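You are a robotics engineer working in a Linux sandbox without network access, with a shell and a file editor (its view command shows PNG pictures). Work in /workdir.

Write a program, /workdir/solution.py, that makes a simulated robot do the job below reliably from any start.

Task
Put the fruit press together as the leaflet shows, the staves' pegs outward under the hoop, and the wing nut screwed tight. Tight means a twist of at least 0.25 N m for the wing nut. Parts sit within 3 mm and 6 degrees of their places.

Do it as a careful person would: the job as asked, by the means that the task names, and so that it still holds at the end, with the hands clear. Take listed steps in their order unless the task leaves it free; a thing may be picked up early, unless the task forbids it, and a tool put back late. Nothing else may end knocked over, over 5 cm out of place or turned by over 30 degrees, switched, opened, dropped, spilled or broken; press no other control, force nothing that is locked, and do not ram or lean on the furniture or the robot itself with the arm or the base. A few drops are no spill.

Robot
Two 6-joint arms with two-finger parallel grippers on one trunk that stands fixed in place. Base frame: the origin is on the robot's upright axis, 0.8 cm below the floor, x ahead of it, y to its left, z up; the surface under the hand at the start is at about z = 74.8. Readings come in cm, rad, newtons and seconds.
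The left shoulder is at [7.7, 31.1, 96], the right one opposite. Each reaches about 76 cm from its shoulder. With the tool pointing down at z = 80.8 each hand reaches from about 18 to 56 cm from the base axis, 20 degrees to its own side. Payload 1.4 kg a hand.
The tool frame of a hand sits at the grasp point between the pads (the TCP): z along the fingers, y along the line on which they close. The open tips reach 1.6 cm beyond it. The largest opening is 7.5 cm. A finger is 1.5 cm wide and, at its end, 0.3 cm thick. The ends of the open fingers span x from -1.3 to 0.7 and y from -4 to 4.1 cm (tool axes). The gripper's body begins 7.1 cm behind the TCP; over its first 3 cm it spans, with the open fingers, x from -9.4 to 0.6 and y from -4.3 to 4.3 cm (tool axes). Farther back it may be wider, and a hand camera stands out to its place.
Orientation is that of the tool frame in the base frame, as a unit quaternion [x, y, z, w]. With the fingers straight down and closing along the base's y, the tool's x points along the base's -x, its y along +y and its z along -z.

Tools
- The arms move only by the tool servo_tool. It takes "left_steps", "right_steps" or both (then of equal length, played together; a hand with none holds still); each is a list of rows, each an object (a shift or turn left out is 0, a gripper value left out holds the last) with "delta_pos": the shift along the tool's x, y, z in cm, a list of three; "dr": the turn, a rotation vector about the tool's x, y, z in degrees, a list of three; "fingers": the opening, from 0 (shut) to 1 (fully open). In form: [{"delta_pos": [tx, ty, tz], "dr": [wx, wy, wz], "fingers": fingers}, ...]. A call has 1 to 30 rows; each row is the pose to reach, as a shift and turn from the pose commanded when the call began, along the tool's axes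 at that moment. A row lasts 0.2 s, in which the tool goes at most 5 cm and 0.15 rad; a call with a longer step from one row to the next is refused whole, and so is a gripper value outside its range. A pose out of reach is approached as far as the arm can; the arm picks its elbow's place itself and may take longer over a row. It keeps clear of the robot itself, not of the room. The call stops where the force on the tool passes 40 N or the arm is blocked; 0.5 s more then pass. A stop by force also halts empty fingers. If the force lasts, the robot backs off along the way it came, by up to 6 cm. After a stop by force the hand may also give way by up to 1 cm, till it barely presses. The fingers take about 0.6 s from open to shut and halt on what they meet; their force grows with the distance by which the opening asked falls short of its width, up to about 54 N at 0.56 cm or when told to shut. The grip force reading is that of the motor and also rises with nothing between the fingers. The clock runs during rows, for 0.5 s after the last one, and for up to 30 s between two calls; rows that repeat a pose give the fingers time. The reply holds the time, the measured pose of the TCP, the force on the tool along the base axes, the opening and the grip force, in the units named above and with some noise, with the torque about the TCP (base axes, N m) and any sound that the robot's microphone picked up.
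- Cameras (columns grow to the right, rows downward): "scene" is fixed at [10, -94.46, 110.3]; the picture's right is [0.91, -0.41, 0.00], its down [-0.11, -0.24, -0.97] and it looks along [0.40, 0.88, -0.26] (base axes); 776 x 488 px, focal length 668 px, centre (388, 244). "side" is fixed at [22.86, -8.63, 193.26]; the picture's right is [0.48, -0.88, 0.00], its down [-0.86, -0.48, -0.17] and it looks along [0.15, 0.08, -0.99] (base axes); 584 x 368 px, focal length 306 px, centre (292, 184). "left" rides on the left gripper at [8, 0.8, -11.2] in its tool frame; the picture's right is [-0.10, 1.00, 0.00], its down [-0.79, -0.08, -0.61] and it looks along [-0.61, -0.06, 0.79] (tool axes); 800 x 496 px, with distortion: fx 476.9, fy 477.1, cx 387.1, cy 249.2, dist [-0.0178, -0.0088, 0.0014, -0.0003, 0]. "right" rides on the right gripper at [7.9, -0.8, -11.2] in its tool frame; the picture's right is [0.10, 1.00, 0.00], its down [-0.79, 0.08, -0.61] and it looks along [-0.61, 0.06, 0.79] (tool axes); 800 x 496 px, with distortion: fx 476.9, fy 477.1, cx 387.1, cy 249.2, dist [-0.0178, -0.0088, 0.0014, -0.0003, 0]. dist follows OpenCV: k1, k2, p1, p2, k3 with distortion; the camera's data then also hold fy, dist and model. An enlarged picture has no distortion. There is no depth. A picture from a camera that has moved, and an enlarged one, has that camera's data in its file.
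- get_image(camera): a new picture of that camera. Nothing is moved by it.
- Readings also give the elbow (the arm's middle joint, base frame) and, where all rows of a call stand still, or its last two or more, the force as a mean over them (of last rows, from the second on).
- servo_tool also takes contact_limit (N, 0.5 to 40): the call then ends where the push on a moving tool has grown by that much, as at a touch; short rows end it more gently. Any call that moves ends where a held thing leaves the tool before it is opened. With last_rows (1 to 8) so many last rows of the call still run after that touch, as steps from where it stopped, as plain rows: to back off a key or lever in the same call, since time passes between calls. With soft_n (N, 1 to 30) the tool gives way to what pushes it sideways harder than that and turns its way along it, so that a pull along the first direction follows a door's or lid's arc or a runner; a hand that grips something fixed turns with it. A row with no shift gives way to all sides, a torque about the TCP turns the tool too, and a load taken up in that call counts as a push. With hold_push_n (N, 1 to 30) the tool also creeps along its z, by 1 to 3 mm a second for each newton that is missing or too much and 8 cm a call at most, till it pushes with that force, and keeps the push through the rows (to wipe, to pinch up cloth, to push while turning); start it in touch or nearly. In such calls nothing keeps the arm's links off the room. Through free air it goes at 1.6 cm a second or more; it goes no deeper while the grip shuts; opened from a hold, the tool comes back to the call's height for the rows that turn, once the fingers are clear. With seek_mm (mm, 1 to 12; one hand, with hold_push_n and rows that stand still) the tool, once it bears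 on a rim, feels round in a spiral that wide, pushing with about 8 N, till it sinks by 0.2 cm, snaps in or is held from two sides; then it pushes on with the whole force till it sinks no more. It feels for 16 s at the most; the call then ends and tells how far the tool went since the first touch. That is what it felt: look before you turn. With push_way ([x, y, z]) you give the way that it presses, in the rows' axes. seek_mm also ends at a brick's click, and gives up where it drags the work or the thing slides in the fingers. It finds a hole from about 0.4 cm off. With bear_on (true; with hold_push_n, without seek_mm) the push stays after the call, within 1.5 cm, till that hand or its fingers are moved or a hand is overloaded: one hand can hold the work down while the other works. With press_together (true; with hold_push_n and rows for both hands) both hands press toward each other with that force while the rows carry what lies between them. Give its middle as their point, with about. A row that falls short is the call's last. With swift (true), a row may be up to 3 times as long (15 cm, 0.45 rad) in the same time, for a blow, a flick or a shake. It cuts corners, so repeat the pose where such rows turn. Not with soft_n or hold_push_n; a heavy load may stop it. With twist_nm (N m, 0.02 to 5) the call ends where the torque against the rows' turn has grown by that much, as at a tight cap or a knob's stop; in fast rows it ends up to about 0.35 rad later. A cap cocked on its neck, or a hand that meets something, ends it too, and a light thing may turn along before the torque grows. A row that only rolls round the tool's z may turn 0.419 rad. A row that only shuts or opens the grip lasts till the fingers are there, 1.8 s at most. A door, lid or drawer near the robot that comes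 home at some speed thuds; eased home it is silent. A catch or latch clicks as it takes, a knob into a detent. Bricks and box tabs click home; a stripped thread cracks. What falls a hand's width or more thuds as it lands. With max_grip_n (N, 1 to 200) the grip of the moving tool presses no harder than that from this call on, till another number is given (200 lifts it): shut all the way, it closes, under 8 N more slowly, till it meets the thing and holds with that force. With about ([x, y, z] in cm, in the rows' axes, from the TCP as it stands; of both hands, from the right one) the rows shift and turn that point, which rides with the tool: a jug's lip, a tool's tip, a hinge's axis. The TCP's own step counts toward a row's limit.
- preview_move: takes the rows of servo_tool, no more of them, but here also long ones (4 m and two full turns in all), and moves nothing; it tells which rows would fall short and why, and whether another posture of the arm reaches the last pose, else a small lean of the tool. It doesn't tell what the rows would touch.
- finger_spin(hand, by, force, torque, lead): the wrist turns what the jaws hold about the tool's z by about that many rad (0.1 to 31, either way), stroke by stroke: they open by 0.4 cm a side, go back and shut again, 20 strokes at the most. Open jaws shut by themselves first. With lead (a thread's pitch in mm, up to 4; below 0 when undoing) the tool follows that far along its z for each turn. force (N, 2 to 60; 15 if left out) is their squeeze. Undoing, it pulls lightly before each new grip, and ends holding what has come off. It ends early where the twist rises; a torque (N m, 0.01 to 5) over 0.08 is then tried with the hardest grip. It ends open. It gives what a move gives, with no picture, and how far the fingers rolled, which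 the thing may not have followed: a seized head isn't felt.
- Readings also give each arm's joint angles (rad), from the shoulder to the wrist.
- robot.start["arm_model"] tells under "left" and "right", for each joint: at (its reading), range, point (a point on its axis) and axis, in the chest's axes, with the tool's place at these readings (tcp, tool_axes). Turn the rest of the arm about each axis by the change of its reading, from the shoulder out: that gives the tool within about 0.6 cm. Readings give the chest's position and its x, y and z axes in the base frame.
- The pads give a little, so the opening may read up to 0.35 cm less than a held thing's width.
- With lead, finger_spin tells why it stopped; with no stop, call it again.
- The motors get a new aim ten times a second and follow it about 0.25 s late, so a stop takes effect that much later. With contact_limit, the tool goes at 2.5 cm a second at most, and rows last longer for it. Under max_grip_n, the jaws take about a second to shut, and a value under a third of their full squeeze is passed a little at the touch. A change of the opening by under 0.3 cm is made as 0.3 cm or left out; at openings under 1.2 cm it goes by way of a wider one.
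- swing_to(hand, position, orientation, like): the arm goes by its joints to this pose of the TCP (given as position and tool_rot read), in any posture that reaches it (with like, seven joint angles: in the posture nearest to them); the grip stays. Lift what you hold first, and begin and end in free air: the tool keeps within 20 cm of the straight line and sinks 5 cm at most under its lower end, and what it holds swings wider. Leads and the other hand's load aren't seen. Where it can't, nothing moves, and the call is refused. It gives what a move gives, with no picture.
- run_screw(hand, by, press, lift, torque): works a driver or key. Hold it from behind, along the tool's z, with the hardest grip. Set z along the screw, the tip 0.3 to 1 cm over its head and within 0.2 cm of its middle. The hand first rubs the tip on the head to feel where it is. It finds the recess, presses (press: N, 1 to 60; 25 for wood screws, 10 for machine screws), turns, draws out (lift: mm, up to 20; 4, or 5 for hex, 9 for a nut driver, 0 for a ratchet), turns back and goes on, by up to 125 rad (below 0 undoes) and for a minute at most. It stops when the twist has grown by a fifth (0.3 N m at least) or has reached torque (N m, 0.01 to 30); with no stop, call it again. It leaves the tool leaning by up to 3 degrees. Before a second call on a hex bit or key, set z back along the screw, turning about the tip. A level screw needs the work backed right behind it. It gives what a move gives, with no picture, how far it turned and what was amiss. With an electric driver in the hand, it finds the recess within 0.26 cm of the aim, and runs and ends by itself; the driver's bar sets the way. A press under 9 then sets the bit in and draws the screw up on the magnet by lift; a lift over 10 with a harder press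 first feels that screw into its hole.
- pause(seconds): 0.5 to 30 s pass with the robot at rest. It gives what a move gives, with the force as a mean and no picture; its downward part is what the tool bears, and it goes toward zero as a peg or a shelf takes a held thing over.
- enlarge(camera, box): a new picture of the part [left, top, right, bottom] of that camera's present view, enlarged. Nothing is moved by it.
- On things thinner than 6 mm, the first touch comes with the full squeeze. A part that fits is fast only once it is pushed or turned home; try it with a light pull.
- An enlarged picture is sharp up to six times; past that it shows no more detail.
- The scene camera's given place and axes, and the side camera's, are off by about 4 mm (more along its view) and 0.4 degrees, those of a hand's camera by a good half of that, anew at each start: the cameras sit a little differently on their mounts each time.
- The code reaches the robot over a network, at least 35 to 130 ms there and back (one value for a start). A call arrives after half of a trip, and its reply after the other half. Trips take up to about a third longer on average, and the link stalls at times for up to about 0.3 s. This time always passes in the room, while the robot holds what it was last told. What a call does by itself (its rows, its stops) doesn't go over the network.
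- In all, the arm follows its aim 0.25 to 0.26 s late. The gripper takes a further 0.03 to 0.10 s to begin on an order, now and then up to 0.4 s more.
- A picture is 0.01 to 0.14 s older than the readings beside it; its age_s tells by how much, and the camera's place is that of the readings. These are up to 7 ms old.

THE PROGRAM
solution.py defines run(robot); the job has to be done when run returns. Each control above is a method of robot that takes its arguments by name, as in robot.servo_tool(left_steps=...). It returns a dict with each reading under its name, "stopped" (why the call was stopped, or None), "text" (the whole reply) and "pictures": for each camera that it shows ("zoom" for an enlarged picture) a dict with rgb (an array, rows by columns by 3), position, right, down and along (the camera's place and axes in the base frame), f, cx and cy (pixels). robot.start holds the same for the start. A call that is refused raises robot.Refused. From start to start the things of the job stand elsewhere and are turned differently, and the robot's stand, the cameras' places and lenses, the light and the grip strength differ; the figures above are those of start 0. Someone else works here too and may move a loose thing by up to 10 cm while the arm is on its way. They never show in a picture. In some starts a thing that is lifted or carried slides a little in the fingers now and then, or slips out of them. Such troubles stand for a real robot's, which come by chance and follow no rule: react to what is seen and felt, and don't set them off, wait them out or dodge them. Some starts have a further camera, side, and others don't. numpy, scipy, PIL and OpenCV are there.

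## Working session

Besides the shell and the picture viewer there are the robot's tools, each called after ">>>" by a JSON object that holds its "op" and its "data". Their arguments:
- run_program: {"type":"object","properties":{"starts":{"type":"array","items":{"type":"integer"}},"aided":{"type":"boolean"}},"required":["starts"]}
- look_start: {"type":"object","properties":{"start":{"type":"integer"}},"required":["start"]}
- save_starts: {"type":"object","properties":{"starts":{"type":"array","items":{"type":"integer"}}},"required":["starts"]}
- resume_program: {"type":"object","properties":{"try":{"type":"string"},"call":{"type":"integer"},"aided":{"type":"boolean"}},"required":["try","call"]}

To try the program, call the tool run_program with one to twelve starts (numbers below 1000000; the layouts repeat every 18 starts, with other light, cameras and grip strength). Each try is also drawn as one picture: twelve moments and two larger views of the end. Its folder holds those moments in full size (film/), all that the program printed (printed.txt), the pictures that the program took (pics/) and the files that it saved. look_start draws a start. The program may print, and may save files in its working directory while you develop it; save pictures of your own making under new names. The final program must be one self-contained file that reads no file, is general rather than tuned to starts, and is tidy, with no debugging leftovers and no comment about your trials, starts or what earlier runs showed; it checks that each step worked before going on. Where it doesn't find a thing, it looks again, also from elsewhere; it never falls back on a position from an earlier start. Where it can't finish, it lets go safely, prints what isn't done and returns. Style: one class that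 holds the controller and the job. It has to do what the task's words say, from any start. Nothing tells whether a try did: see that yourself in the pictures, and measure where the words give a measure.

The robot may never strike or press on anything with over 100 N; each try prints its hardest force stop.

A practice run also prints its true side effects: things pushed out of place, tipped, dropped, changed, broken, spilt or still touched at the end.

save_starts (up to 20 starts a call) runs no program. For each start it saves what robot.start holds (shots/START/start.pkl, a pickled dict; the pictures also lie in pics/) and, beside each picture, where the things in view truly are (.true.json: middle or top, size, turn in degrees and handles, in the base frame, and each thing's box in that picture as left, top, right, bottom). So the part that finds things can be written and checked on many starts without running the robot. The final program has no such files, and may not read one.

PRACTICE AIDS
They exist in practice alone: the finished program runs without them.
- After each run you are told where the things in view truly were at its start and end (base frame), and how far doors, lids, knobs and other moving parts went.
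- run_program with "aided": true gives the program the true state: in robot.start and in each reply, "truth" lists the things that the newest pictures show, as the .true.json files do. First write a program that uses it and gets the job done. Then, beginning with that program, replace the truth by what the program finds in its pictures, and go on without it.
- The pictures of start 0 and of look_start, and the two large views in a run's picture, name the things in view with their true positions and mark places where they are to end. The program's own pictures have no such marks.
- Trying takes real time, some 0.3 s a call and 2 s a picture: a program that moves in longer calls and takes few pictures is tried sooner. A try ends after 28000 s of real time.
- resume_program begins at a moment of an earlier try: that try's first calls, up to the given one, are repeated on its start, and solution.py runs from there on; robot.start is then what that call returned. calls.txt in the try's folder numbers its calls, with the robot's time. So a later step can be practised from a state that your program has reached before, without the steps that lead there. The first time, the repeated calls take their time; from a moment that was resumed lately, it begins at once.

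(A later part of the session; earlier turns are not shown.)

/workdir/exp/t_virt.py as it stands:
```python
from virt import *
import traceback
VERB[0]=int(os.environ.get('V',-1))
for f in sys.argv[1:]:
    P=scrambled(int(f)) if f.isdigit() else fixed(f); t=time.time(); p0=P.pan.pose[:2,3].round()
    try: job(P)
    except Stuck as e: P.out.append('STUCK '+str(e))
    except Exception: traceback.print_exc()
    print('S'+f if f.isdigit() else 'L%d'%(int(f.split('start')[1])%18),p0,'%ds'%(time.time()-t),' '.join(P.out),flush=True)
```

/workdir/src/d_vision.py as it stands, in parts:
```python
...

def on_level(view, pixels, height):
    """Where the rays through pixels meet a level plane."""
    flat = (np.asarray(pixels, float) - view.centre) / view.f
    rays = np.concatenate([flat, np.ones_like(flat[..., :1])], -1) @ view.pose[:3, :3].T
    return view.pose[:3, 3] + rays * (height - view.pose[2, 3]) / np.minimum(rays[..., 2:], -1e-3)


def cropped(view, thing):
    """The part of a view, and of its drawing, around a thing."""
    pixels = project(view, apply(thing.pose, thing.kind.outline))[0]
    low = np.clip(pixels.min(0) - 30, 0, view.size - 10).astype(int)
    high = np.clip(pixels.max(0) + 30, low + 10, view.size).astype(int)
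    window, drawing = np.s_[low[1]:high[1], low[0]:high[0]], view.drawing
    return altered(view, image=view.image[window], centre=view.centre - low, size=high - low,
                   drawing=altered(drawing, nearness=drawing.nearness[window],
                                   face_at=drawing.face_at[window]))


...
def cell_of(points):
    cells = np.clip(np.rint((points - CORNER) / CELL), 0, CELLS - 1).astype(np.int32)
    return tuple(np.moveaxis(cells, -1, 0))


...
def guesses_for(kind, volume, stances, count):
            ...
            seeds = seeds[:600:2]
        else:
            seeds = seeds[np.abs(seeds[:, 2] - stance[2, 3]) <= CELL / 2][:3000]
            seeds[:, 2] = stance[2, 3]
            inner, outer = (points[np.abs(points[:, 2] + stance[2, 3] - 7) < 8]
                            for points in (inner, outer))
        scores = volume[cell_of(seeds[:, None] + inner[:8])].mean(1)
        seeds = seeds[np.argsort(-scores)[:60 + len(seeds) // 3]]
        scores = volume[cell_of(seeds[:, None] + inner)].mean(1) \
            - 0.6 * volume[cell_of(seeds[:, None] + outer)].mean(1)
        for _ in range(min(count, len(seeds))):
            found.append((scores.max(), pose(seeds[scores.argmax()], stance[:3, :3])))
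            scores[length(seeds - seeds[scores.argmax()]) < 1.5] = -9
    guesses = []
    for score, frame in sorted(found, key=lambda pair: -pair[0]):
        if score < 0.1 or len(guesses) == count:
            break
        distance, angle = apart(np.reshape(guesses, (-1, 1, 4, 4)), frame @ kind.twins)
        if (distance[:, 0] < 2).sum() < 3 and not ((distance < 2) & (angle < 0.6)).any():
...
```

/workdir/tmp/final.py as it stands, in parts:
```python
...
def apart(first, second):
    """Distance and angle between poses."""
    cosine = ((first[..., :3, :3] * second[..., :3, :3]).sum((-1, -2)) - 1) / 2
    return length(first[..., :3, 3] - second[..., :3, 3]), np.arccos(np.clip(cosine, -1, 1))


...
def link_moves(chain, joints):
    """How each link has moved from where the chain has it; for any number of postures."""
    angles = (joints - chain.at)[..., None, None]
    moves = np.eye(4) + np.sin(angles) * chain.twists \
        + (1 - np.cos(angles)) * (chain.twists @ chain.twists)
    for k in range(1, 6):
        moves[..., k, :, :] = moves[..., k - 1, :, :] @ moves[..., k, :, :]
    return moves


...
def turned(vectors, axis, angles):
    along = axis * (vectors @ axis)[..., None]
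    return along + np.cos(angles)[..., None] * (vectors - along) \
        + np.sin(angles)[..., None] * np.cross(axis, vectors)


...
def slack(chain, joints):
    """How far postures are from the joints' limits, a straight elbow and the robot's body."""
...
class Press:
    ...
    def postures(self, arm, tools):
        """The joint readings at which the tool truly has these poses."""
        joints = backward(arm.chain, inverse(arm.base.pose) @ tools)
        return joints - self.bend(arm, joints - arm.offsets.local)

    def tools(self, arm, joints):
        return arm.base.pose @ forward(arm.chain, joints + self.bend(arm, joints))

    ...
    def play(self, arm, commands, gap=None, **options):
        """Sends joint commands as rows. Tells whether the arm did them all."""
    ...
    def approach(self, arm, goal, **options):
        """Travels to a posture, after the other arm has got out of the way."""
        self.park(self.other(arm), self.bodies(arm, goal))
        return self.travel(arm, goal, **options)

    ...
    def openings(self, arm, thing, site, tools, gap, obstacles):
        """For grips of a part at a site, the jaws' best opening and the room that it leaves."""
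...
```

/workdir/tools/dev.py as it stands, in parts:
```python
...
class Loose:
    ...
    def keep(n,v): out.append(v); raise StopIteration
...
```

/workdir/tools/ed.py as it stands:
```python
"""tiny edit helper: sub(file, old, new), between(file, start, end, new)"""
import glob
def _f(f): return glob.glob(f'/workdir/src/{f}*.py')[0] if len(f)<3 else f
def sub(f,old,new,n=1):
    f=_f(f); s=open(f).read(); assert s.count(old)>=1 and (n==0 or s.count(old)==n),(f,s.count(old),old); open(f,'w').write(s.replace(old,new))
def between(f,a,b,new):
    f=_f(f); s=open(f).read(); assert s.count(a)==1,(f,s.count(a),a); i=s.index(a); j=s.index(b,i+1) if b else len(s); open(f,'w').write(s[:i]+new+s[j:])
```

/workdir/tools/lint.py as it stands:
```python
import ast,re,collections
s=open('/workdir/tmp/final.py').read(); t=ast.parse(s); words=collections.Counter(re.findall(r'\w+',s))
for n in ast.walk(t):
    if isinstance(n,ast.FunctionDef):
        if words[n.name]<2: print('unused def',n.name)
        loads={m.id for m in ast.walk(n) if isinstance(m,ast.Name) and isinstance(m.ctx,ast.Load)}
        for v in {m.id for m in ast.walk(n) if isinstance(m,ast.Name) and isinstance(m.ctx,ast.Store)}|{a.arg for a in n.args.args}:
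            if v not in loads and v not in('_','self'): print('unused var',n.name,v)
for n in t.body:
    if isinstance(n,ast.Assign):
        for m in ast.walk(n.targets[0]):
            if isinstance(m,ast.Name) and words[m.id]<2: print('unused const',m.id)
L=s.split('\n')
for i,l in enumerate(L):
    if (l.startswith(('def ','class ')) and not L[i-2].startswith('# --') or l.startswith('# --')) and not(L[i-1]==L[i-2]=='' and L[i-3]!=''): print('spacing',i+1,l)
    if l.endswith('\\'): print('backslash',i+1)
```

```bash
cd /workdir && cat > tmp/e.py <<'EOF'
from ed import *
between('d','def on_level(','def cropped(','')
sub('d','''        scores = volume[cell_of(seeds[:, None] + inner)].mean(1) \\
            - 0.6 * volume[cell_of(seeds[:, None] + outer)].mean(1)
''','''        scores = volume[cell_of(seeds[:, None] + inner)].mean(1)
        scores -= 0.6 * volume[cell_of(seeds[:, None] + outer)].mean(1)
''')
sub('e','''    moves = np.eye(4) + np.sin(angles) * chain.twists \\
        + (1 - np.cos(angles)) * (chain.twists @ chain.twists)
''','''    moves = np.eye(4) + np.sin(angles) * twists + (1 - np.cos(angles)) * (twists @ twists)
''')
sub('e','''    angles = (joints - chain.at)[..., None, None]
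''','''    angles, twists = (joints - chain.at)[..., None, None], chain.twists
''')
sub('e','''    along = axis * (vectors @ axis)[..., None]
    return along + np.cos(angles)[..., None] * (vectors - along) \\
        + np.sin(angles)[..., None] * np.cross(axis, vectors)
''','''    along, angles = axis * (vectors @ axis)[..., None], np.asarray(angles)[..., None]
    return along + np.cos(angles) * (vectors - along) + np.sin(angles) * np.cross(axis, vectors)
''')
sub('j','''                if self.openings(arm, thing, site, grips.tools, arm.gap, obstacles)[1] > 0 \\
                        and self.approach(arm, self.postures(arm, site[0] @ grips.tools[0])):
''','''                room = self.openings(arm, thing, site, grips.tools, arm.gap, obstacles)[1]
                if room > 0 and self.approach(arm, self.postures(arm, site[0] @ grips.tools[0])):
''')
sub('k','''            if apart(arm.pose, first)[1] > 0.2 or slack(arm.chain, command[None]) < 0.01 \\
                    or not self.play(arm, np.tile(command, (3, 1))):
''','''            at_end = apart(arm.pose, first)[1] > 0.2 or slack(arm.chain, command[None]) < 0.01
            if at_end or not self.play(arm, np.tile(command, (3, 1))):
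''')
EOF
./py tmp/e.py; sed -n 72,84p src/d_vision.py; ./build final; cp solution.py tmp/final.py; ./res; python3 tools/lint.py; cat tools/devtail.py
```

```text
def pick_pixels(image, pixels):
    columns = np.clip(np.rint(pixels[..., 0]), 0, image.shape[1] - 1).astype(int)
    rows = np.clip(np.rint(pixels[..., 1]), 0, image.shape[0] - 1).astype(int)
    return image[rows, columns]


def cropped(view, thing):
    """The part of a view, and of its drawing, around a thing."""
    pixels = project(view, apply(thing.pose, thing.kind.outline))[0]
    low = np.clip(pixels.min(0) - 30, 0, view.size - 10).astype(int)
    high = np.clip(pixels.max(0) + 30, low + 10, view.size).astype(int)
    window, drawing = np.s_[low[1]:high[1], low[0]:high[0]], view.drawing
2508 lines
2639 lines
unused def __init__

# ---------------- development hooks
import sys,os,pickle,time,copy
sys.path.insert(0,'/workdir/tools')
np.set_printoptions(precision=3,suppress=True,linewidth=200)
exec(open('/workdir/tools/devfun.py').read())
_log=open('log.txt','a'); _n=[0]; _tr=[]; _T0=time.time()
def _note(s,*a,level=1):
    line='[%d|%d|%d] '%(s.reply['t'],s.robot.n,_n[0])+' '.join(str(x) for x in a)
    print(line,file=_log,flush=True)
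    if level==0: print(line)
def _debug(s,v):
    os.makedirs('dbg',exist_ok=True); _n[0]+=1
    cv2.imwrite('dbg/%03d.jpg'%_n[0],overlay(s,v),[cv2.IMWRITE_JPEG_QUALITY,80])
def _trace(s,arm,chunk):
    r=s.reply; h=arm.name
    with open('trace.pkl','ab') as f: pickle.dump(dict(h=h,t=r['t'],chunk=chunk,q=arm.joints,F=r.get(h+'_mean force') or r[h+'_contact_force'],M=r[h+'_moment'],w=r[h+'_width'],g=r[h+'_grasp_force'],load=arm.load.kind.name if arm.load else None),f)
Press.note=_note; Press.debug=_debug; Press.trace=_trace; Press.keep=lambda s,*a:None
class Rec:
    """records all replies so that a run can be replayed offline, or fast-forwarded on resume"""
    def __init__(s,robot,replay=None,upto=0):
        s.r=robot; s.n=0; s.Refused=robot.Refused if robot else KeyError; s.old=open(replay,'rb') if replay else None; s.upto=upto
        s.f=open('rec.pkl','wb') if robot else None
        s.start=s.load()[2] if replay else robot.start; s.save('start',{},s.start); s.truth=s.start.get('truth')
    def load(s):
        n,k,r=pickle.load(s.old)
        if isinstance(r,dict):
            for p in r.get('pictures',{}).values(): p['rgb']=cv2.imdecode(p['rgb'],1)
        return n,k,r
    def save(s,n,k,r):
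        if not s.f: return
        if isinstance(r,dict): r={**r,'pictures':{c:{**p,'rgb':cv2.imencode('.png',np.asarray(p['rgb']))[1]} for c,p in (r.get('pictures') or {}).items()}}
        pickle.dump((n,k,r),s.f); s.f.flush()
    def __getattr__(s,name):
        def f(**k):
            if time.time()-_T0>4500: raise TimeoutError('watchdog')
            if s.old and s.n<s.upto:
                n,k0,r=s.load(); assert n==name,(s.n,n,name)
            else:
                try: r=getattr(s.r,name)(**k)
                except s.Refused as e: r=str(e)
            s.n+=1; s.save(name,k,r)
            if isinstance(r,str): raise s.Refused(r)
            return r
        return f
def run(robot):
    P=Press(Rec(robot))
    try: (experiment if 'experiment' in globals() else Press.work)(P)
    except Exception:
        import traceback; P.note(traceback.format_exc()[-500:],level=0)
    finally: P.note('END real',round(time.time()-_T0),'cpu',round(time.process_time()),level=0)
_KINDS=[PAN,PLATE,BLOCK,DRILLED,STAVE,HOOP,DISC,NUT,RACK,LEAFLET]
class _Pk(pickle.Pickler):
    def persistent_id(s,o): return next((k.name for k in _KINDS if k is o),None) if type(o) is SimpleNamespace else None
class _Up(pickle.Unpickler):
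    def persistent_load(s,n): return next(k for k in _KINDS if k.name==n)
def _keep(s,name,extra=None):
    if name=='survey': return
    if name=='look': extra=[altered(v,drawing=None) for v in extra]
    os.makedirs('st',exist_ok=True)
    with open('st/%d.pkl'%s.robot.n,'wb') as f: _Pk(f).dump(({k:v for k,v in vars(s).items() if k!='robot' and not callable(v)},extra))
    s.note('CHECKPOINT',name,s.robot.n)
Press.keep=_keep
def resume(P,path):
    d,extra=_Up(open(path,'rb')).load(); vars(P).update(d); return extra
if 'RESUME' in open('/workdir/tmp/resume.txt').read():
    def run(robot):
        _,folder,n=open('/workdir/tmp/resume.txt').read().split()
        R=Rec(robot); R.n=int(n); now=R.start
        R.start=Rec(None,'/workdir/runs/%s/rec.pkl'%folder).start; R.f.seek(0); R.f.truncate(); R.save('start',{},R.start)
        P=Press(R); P.extra=resume(P,'/workdir/runs/%s/st/%s.pkl'%(folder,n))
        print('resumed',[np.subtract(now[h+'_position'],P.reply[h+'_position']).round(2) for h in('left','right')] if 'left_position' in now else 'pic')
        try: resumed(P)
        except Exception:
            import traceback; P.note(traceback.format_exc()[-500:],level=0)
        finally: P.note('END real',round(time.time()-_T0),'cpu',round(time.process_time()),level=0)
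```

```bash
cd /workdir && grep -n on_level tools/*.py exp/t_virt.py | head; time ./virt_all
```

```text
L1 [54. -8.] 32s Rst4 Rpa5 pan@43,-12 Rha4 Rha13 Rha8 Rbe5 Rbe12 Rbe5 NUDGED Rdr8 Rst5 Rst6 Rst6 Lst9 Rst5 Lst10 Lst10 Rst5 Lst10 Rst6 Lst6 NUDGED Lho8 Rdi5 Rwi7 Rwi-1/1.7 Rwi-2/3.1 Rwi-3/3.1
L6 [35.  0.] 27s Lpa5 pan@34,-4 Rha4 Rha14 Rha8 Rbe5 Rbe6 Rdr4 Lst7 Lst7 Lst7 Lst9 Rst9 Lst12 Rst7 Lst13 Rst5 Lst13 Lst6 Lho9 Rdi7 Rwi7 Rwi-3/3.1 Rwi-3/3.1 Rwi-3/3.1
L10 [34. -4.] 24s Rha5 Rha7 Rbe10 Rbe5 Rbe10 Rbe6 Rdr4 Lst7 Lst8 Lst8 Lst9 Lst10 Rst6 Lst10 Rst6 Lst6 Lst12 Lst6 Lho9 Rdi5 Rwi4 Rwi0/1.0 Rwi-3/3.1 Rwi-3/3.1
L4 [41. -5.] 26s Rbe4 Rst4 Rpa5 pan@36,-7 Rha8 Rha12 Rha9 Rbe6 Rbe10 Rbe5 Rdr5 Rst5 Rst6 Rst7 Lst8 Lst9 Lst10 Rst5 Lst9 Lst14 Lst5 Lho8 Rdi5 Rwi4 Rwi-3/3.1 Rwi-3/3.1 Rwi-3/3.1
L0 [45. -1.] 42s Rha4 Rpa5 pan@40,-13 Rha9 Rha9 Rha5 Rbe6 Rwi5 Rbe15 Rbe6 Rdr4 Rst7 Lst10 Rst6 Lst10 Rst5 Lst10 Rst6 Lst10 Rst5 Lst10 Rst5 Rst12 Lst14 Rst6 NUDGED Lho10 Rdi8 Rwi4 Rwi-1/1.3 Rwi-3/3.1 Rwi-3/3.1
L2 [ 45. -11.] 29s Rst4 Rpa5 pan@38,-8 Rha5 Rha9 Rbe9 Rbe5 Rbe10 Rbe5 Rdr4 Rst5 Rst6 Rst7 Rst7 Lst9 Lst10 Rst6 Lst10 Rst6 Lst8 Lho9 Rdi5 Rwi5 Rwi-1/1.6 Rwi-2/3.1 Rwi-3/3.1
L3 [49.  5.] 23s Lst4 Lpa5 pan@38,11 Rha9 Rha10 Lha6 Rbe10 Lbe6 Rbe11 Lbe6 Rdr5 Lst4 Lst6 Lst6 Lst6 Lst6 Lst6 Lst7 Lst15 Lst5 Lho8 Rdi8 Rwi6 Lwi-2/2.8 Lwi-2/3.1 Lwi-3/3.1
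L5 [49. -8.] 21s Rpa5 pan@42,-10 Rha9 Rha4 Rha11 Rha8 Rbe5 Rbe5 Rdr4 Rst5 Rst6 Rst6 Rst6 Rst9 Lst8 Lst6 Lst7 SLACK-0.03(release<_release) SLACK-0.03(travel<approach) Lho9 Rdi7 Rwi7 Rwi-1/1.9 Rwi-2/3.1 Rwi-3/3.1
L8 [47.  1.] 27s Rha4 Rpa5 pan@38,-3 Rha4 Rha8 Rbe6 Rbe17 Rdr4 Lst7 Rst7 Lst8 Lst8 Lst10 Lst10 Rst6 Lst8 Lst13 Lho9 Rdi6 Rwi4 Rwi0/1.1 Rwi-2/3.1 Rwi-3/3.1
L9 [50. -8.] 36s Rbe4 Rpa5 pan@37,-7 Rha4 Rha12 Rha9 Rbe5 Rbe5 Rdr4 Rst5 Rst6 Lst9 Lst10 Lst10 Rst6 Lst11 Rst6 Lst12 Rst6 Lst13 Rst6 Lho9 Rdi6 Rwi4 Rwi-1/1.3 Rwi-2/3.1 Rwi-2/3.1
L11 [47. -7.] 28s Rpa5 pan@36,-4 Rha5 Rha11 Rha8 Rbe6 Rbe15 Rbe6 NUDGED Rdr9 Rst6 Lst7 Lst9 Lst9 Lst10 Rst6 Lst13 Rst7 Lst14 Rst6 Lst16 Lst6 Lho8 Rdi8 Rwi4 Rwi-1/1.3 Rwi-2/3.1 Rwi-3/3.1
L13 [48.  4.] 32s Lha4 Lst4 Lpa5 pan@35,3 Lpa5 pan@38,6 Lha9 Lha4 Rha19 Rha8 Rbe10 Lbe6 Lbe17 Lbe7 Rdr5 Lst5 Lst5 Lst6 Lst5 Lst5 Lst6 Lst7 Lst12 Lho8 Rdi6 Rwi6 Lwi-2/2.9 Lwi-3/3.1 Lwi-3/3.1
L14 [40.  5.] 31s Lpa5 pan@35,-1 Rha5 Lha10 Rbe10 Rbe6 Rbe11 Rbe5 Rdr4 Lst6 Lst7 Lst8 Lst9 Lst10 Lst11 Rst6 Lst10 Rst6 Lst8 Lho9 Rdi7 Rwi4 Lwi-2/2.7 Lwi-3/3.1 Lwi-3/3.1
L15 [55. -2.] 29s Lst4 Rst4 Lpa5 pan@38,-3 Rha5 Rha8 Rbe6 Rbe6 Rdr5 Rst6 Rst7 Lst8 Rst8 Lst10 Lst11 Rst7 Lst10 Rst6 Lst8 Lho9 Rdi7 Rwi4 Rwi-1/1.3 Rwi-3/3.1 Rwi-3/3.1
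L16 [51. -6.] 28s Rha5 Rbe4 Rpa5 pan@41,-14 Rha5 Rha11 Rha8 Rbe5 Rbe16 Rdr4 Rst5 Rst6 Rst7 Rst10 Lst8 Lst10 Lst10 Rst5 Lst12 Rst5 NUDGED Lho9 Rdi6 Rwi6 Rwi-3/3.1 Rwi-3/3.1 Rwi-3/3.1
L17 [50. 16.] 29s Lst4 Lpa5 pan@39,15 Rha9 Lha5 Rha8 Lbe10 Lbe5 Lbe11 Lbe5 NUDGED Rdr9 Lst5 Lst5 Lst5 Lst6 Lst5 Lst5 Lst6 Lst10 Lst5 NUDGED Lho10 NUDGED Rdi9 Lwi9 Lwi-3/3.1 Lwi-3/3.1 Lwi-3/3.1
real	4m7.156s
user	7m53.:00s
sys	0m0.680s
```

```bash
cd /workdir && cp -r src old/src_c10a && ./build final && grep -c "DEV\|self.note\|self.keep(\|self.debug\|self.trace" solution.py; df -h /workdir | tail -1
```

```text
2508 lines
0
/dev/vda        252G   17G   65G  21% /
```

>>> {"op": "run_program", "data": {"starts": [198,203,209,215]}}

```text
start 198: the program ran to its end; ended at 1546 s after 953 calls; force stops 0; side effects: none; picture: runs/042_start198/film.png
truly, at the start (base frame, cm): press pan middle [45.4, -2.7, 80.7], turned 3.0 degrees; oak stave middle [47.9, 25.9, 78.2], turned -79.0 degrees; oak stave middle [32.5, 25.3, 78.2], turned -13.0 degrees; oak stave middle [67.3, 15.9, 78.2], turned 139.0 degrees; oak stave middle [56.7, 14.4, 78.2], turned 73.0 degrees; oak stave middle [31.4, 13.0, 78.2], turned -87.0 degrees; oak stave middle [43.1, 31.0, 78.6], turned -87.0 degrees; oak stave middle [34.9, 47.2, 78.2], turned -78.0 degrees; oak stave middle [44.2, 46.2, 78.2], turned -19.0 degrees; steel hoop middle [71.3, 30.6, 74.0], turned -83.0 degrees; half plate middle [38.7, -21.2, 75.0], turned 130.0 degrees; beech block middle [77.1, -32.5, 75.2], turned 91.0 degrees; half plate middle [34.0, -38.0, 75.0], turned 112.0 degrees; beech block middle [46.3, -34.9, 75.2], turned 174.0 degrees; drilled block middle [51.2, -22.6, 75.0], turned 41.0 degrees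; iron disc middle [64.3, -45.9, 73.8], turned 90.0 degrees
truly, at the end (base frame, cm): press pan middle [39.7, -8.4, 80.7], turned -31.0 degrees; oak stave middle [45.7, -10.4, 81.2], turned 60.0 degrees; oak stave middle [37.2, -12.6, 81.2], turned -31.0 degrees; oak stave middle [35.0, -4.0, 81.2], turned -121.0 degrees; oak stave middle [41.9, -13.3, 81.2], turned 15.0 degrees; oak stave middle [43.6, -1.9, 81.2], turned 149.0 degrees; oak stave middle [38.8, -1.1, 81.2], turned -166.0 degrees; oak stave middle [46.4, -5.7, 81.2], turned 104.0 degrees; oak stave middle [34.2, -8.8, 81.2], turned -76.0 degrees; steel hoop middle [40.2, -7.2, 84.2], turned -28.0 degrees; half plate middle [41.7, -5.1, 78.0], turned -31.0 degrees; beech block middle [38.8, -6.3, 79.6], turned 150.0 degrees; half plate middle [39.1, -9.4, 78.0], turned 150.0 degrees; beech block middle [42.1, -8.0, 79.6], turned 149.0 degrees; drilled block middle [40.3, -7.2, 83.4], turned -31.0 degrees; iron disc middle [40.4, -7.2, 85.8], turned 85.0 degrees
The press is put together and tight.

start 203: the program ran to its end; ended at 1389 s after 861 calls; force stops 0; side effects: none; picture: runs/042_start203/film.png
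truly, at the start (base frame, cm): press pan middle [47.2, -8.0, 82.1], turned -82.0 degrees; oak stave middle [29.2, 40.3, 79.6], turned -7.0 degrees; oak stave middle [30.3, 0.0, 79.6], turned -64.0 degrees; oak stave middle [28.2, 6.2, 79.6], turned -90.0 degrees; oak stave middle [23.3, 30.6, 79.6], turned 121.0 degrees; oak stave middle [51.8, 35.3, 79.6], turned 21.0 degrees; oak stave middle [24.3, 13.4, 79.6], turned 151.0 degrees; oak stave middle [53.8, 5.8, 79.6], turned 21.0 degrees; oak stave middle [31.4, -16.6, 79.6], turned -81.0 degrees; steel hoop middle [53.5, 20.4, 75.4], turned -95.0 degrees; half plate middle [37.5, -28.7, 76.4], turned 64.0 degrees; beech block middle [48.9, -37.5, 76.6], turned -25.0 degrees; half plate middle [33.9, -42.0, 76.4], turned 73.0 degrees; beech block middle [42.7, -53.7, 76.6], turned 27.0 degrees; drilled block middle [53.6, -24.2, 76.4], turned -6.0 degrees; iron disc middle [64.0, -25.9, 75.2], turned -103.0 degrees
truly, at the end (base frame, cm): press pan middle [39.7, -10.2, 82.1], turned -100.0 degrees; oak stave middle [44.6, -15.6, 82.6], turned 35.0 degrees; oak stave middle [37.3, -5.3, 82.6], turned -145.0 degrees; oak stave middle [42.1, -4.2, 82.6], turned 170.0 degrees; oak stave middle [39.9, -16.5, 82.7], turned -10.0 degrees; oak stave middle [35.8, -14.0, 82.6], turned -55.0 degrees; oak stave middle [47.2, -11.6, 82.6], turned 80.0 degrees; oak stave middle [34.8, -9.3, 82.6], turned -101.0 degrees; oak stave middle [46.2, -6.9, 82.6], turned 125.0 degrees; steel hoop middle [41.0, -10.4, 85.6], turned -100.0 degrees; half plate middle [38.5, -10.0, 79.4], turned 80.0 degrees; beech block middle [40.6, -12.2, 81.0], turned 80.0 degrees; half plate middle [43.6, -10.8, 79.4], turned -100.0 degrees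; beech block middle [41.3, -8.5, 81.0], turned 80.0 degrees; drilled block middle [40.9, -10.5, 84.8], turned 80.0 degrees; iron disc middle [41.1, -10.4, 87.2], turned -31.0 degrees
The press is put together and tight.

start 209: the program ran to its end; ended at 1436 s after 925 calls; force stops 0; side effects: none; picture: runs/042_start209/film.png
truly, at the start (base frame, cm): press pan middle [47.1, -8.6, 81.6], turned -11.0 degrees; oak stave middle [28.4, 40.1, 79.1], turned 54.0 degrees; oak stave middle [67.3, 4.6, 79.1], turned -93.0 degrees; oak stave middle [31.0, 7.0, 79.1], turned -38.0 degrees; oak stave middle [49.6, 46.0, 79.1], turned -85.0 degrees; oak stave middle [44.0, 42.9, 79.1], turned 109.0 degrees; oak stave middle [27.6, 33.0, 79.1], turned -44.0 degrees; oak stave middle [36.6, 49.0, 79.1], turned 166.0 degrees; oak stave middle [62.4, 0.6, 79.1], turned 122.0 degrees; steel hoop middle [57.3, 26.5, 74.9], turned -179.0 degrees; half plate middle [45.2, -32.2, 75.9], turned 3.0 degrees; beech block middle [70.4, -9.4, 76.1], turned 153.0 degrees; half plate middle [34.1, -36.0, 75.9], turned 91.0 degrees; beech block middle [43.8, -54.6, 76.1], turned -100.0 degrees; drilled block middle [72.6, -25.5, 75.9], turned 89.0 degrees; iron disc middle [66.3, -44.9, 74.7], turned -149.0 degrees
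truly, at the end (base frame, cm): press pan middle [36.8, -6.9, 81.6], turned -15.0 degrees; oak stave middle [31.7, -8.7, 82.1], turned -61.0 degrees; oak stave middle [31.1, -3.9, 82.1], turned -106.0 degrees; oak stave middle [42.6, -2.5, 82.1], turned 120.0 degrees; oak stave middle [42.9, -7.2, 82.2], turned 75.0 degrees; oak stave middle [34.1, -0.2, 82.1], turned -150.0 degrees; oak stave middle [35.5, -11.7, 82.1], turned -16.0 degrees; oak stave middle [38.8, 0.5, 82.1], turned 165.0 degrees; oak stave middle [40.3, -11.1, 82.1], turned 30.0 degrees; steel hoop middle [37.2, -5.6, 85.1], turned 164.0 degrees; half plate middle [37.7, -3.2, 78.9], turned -15.0 degrees; beech block middle [35.2, -5.2, 80.5], turned 164.0 degrees; half plate middle [36.4, -8.0, 78.9], turned 165.0 degrees; beech block middle [38.8, -6.1, 80.5], turned -15.0 degrees; drilled block middle [37.1, -5.6, 84.3], turned -16.0 degrees; iron disc middle [37.2, -5.5, 86.7], turned -112.0 degrees
The press is put together and tight.

start 215: the program ran to its end; ended at 1530 s after 926 calls; force stops 0; side effects: none; picture: runs/042_start215/film.png
truly, at the start (base frame, cm): press pan middle [49.0, 15.9, 80.8], turned -85.0 degrees; oak stave middle [30.9, 55.5, 78.3], turned -123.0 degrees; oak stave middle [38.8, 59.1, 78.3], turned -147.0 degrees; oak stave middle [29.3, 35.2, 78.3], turned 137.0 degrees; oak stave middle [26.8, 41.7, 78.3], turned -39.0 degrees; oak stave middle [50.5, 36.0, 78.3], turned 158.0 degrees; oak stave middle [48.0, 53.0, 78.3], turned -77.0 degrees; oak stave middle [49.9, 45.6, 78.3], turned -45.0 degrees; oak stave middle [30.4, 16.2, 78.3], turned 3.0 degrees; steel hoop middle [63.8, 47.3, 74.1], turned 113.0 degrees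; half plate middle [50.7, -15.9, 75.1], turned 81.0 degrees; beech block middle [44.0, -0.3, 75.3], turned -175.0 degrees; half plate middle [40.6, -19.4, 75.1], turned 95.0 degrees; beech block middle [55.5, 0.6, 75.3], turned -107.0 degrees; drilled block middle [66.7, -9.3, 75.1], turned 99.0 degrees; iron disc middle [74.5, -30.8, 73.9], turned -167.0 degrees
truly, at the end (base frame, cm): press pan middle [41.0, 16.1, 80.8], turned -68.0 degrees; oak stave middle [36.4, 14.2, 81.3], turned -67.0 degrees; oak stave middle [39.7, 22.4, 81.3], turned -157.0 degrees; oak stave middle [44.6, 22.4, 81.3], turned 157.0 degrees; oak stave middle [39.7, 10.8, 81.3], turned -22.0 degrees; oak stave middle [48.0, 19.0, 81.3], turned 112.0 degrees; oak stave middle [36.3, 19.1, 81.3], turned -113.0 degrees; oak stave middle [44.5, 10.8, 81.3], turned 23.0 degrees; oak stave middle [48.0, 14.2, 81.3], turned 67.0 degrees; steel hoop middle [42.1, 16.7, 84.2], turned -69.0 degrees; half plate middle [44.5, 17.6, 78.1], turned -68.0 degrees; beech block middle [42.8, 14.7, 79.7], turned -68.0 degrees; half plate middle [39.9, 15.6, 78.1], turned 113.0 degrees; beech block middle [41.2, 18.4, 79.7], turned -68.0 degrees; drilled block middle [42.1, 16.6, 83.4], turned 112.0 degrees; iron disc middle [42.1, 16.6, 85.8], turned -58.0 degrees
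The press is put together and tight.
```

```bash
cd /workdir && ls runs/042_start198 runs/042_start198/film && tail -3 runs/042_start198/calls.txt && ls runs/042_start198/pics | tail -3
```

```text
runs/042_start198:
calls.txt
film
film.png
pics
printed.txt
solution.py

runs/042_start198/film:
00_0s.png
01_42s.png
02_103s.png
03_186s.png
04_264s.png
05_367s.png
06_564s.png
07_782s.png
08_963s.png
09_1127s.png
10_1392s.png
11_1546s.png
951 1541.6 s enlarge
952 1542.6 s swing_to
953 1545.8 s servo_tool
990_zoom.png
993_right.json
993_right.png
```

View /workdir/runs/042_start198/film.png

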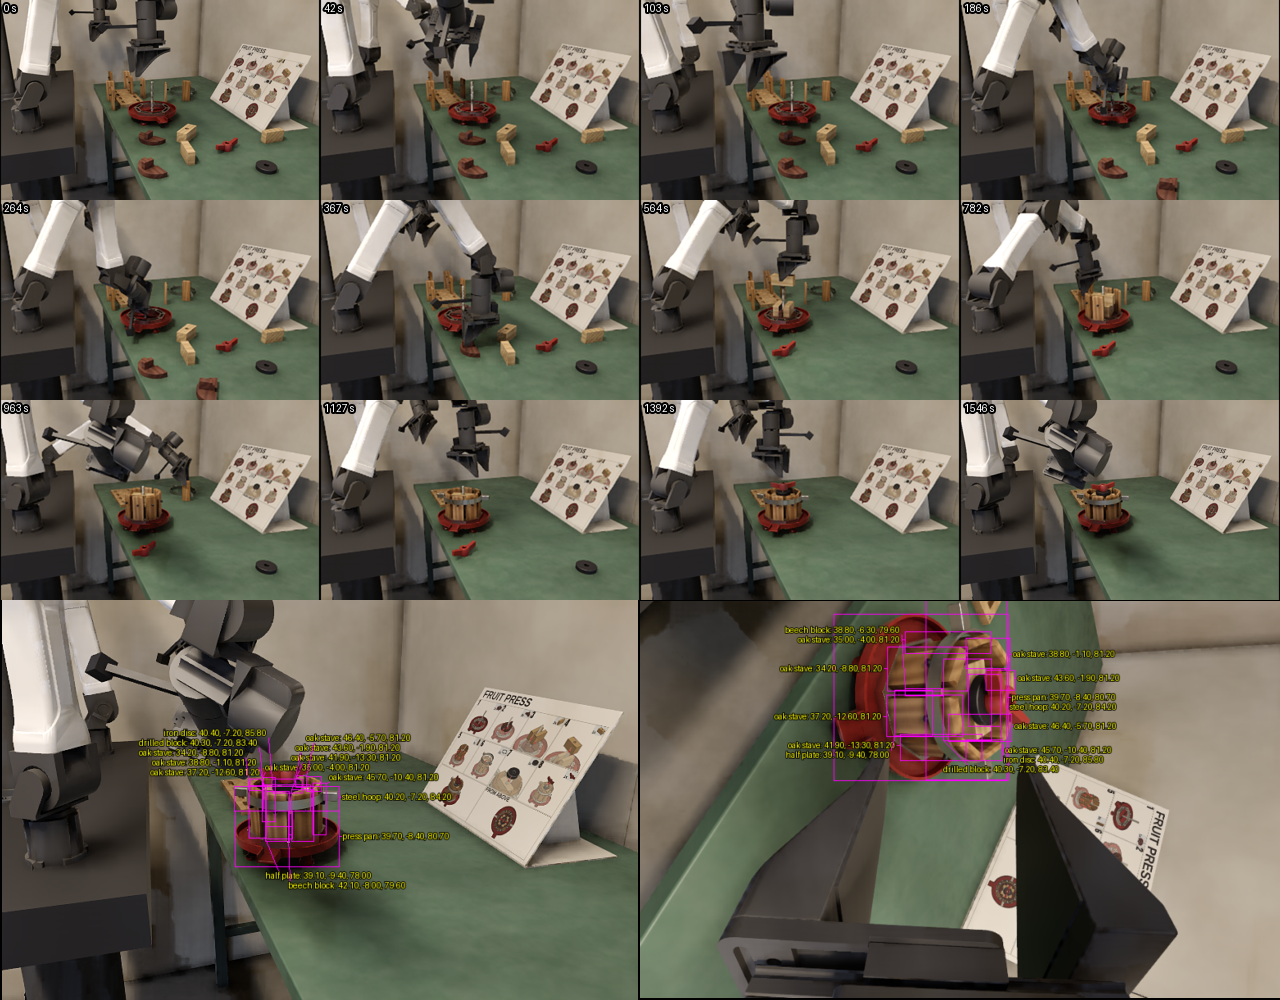

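```bash
cd /workdir && ./res && cat lg
```

```text
2639 lines
#!/bin/bash
grep -v "follow \|route \|guess \|settle \|fingers \|watch \|gripped \|fits \|turn st\|CHECKPOINT over" /workdir/runs/$1/log.txt | cut -c1-${2:-170}
```

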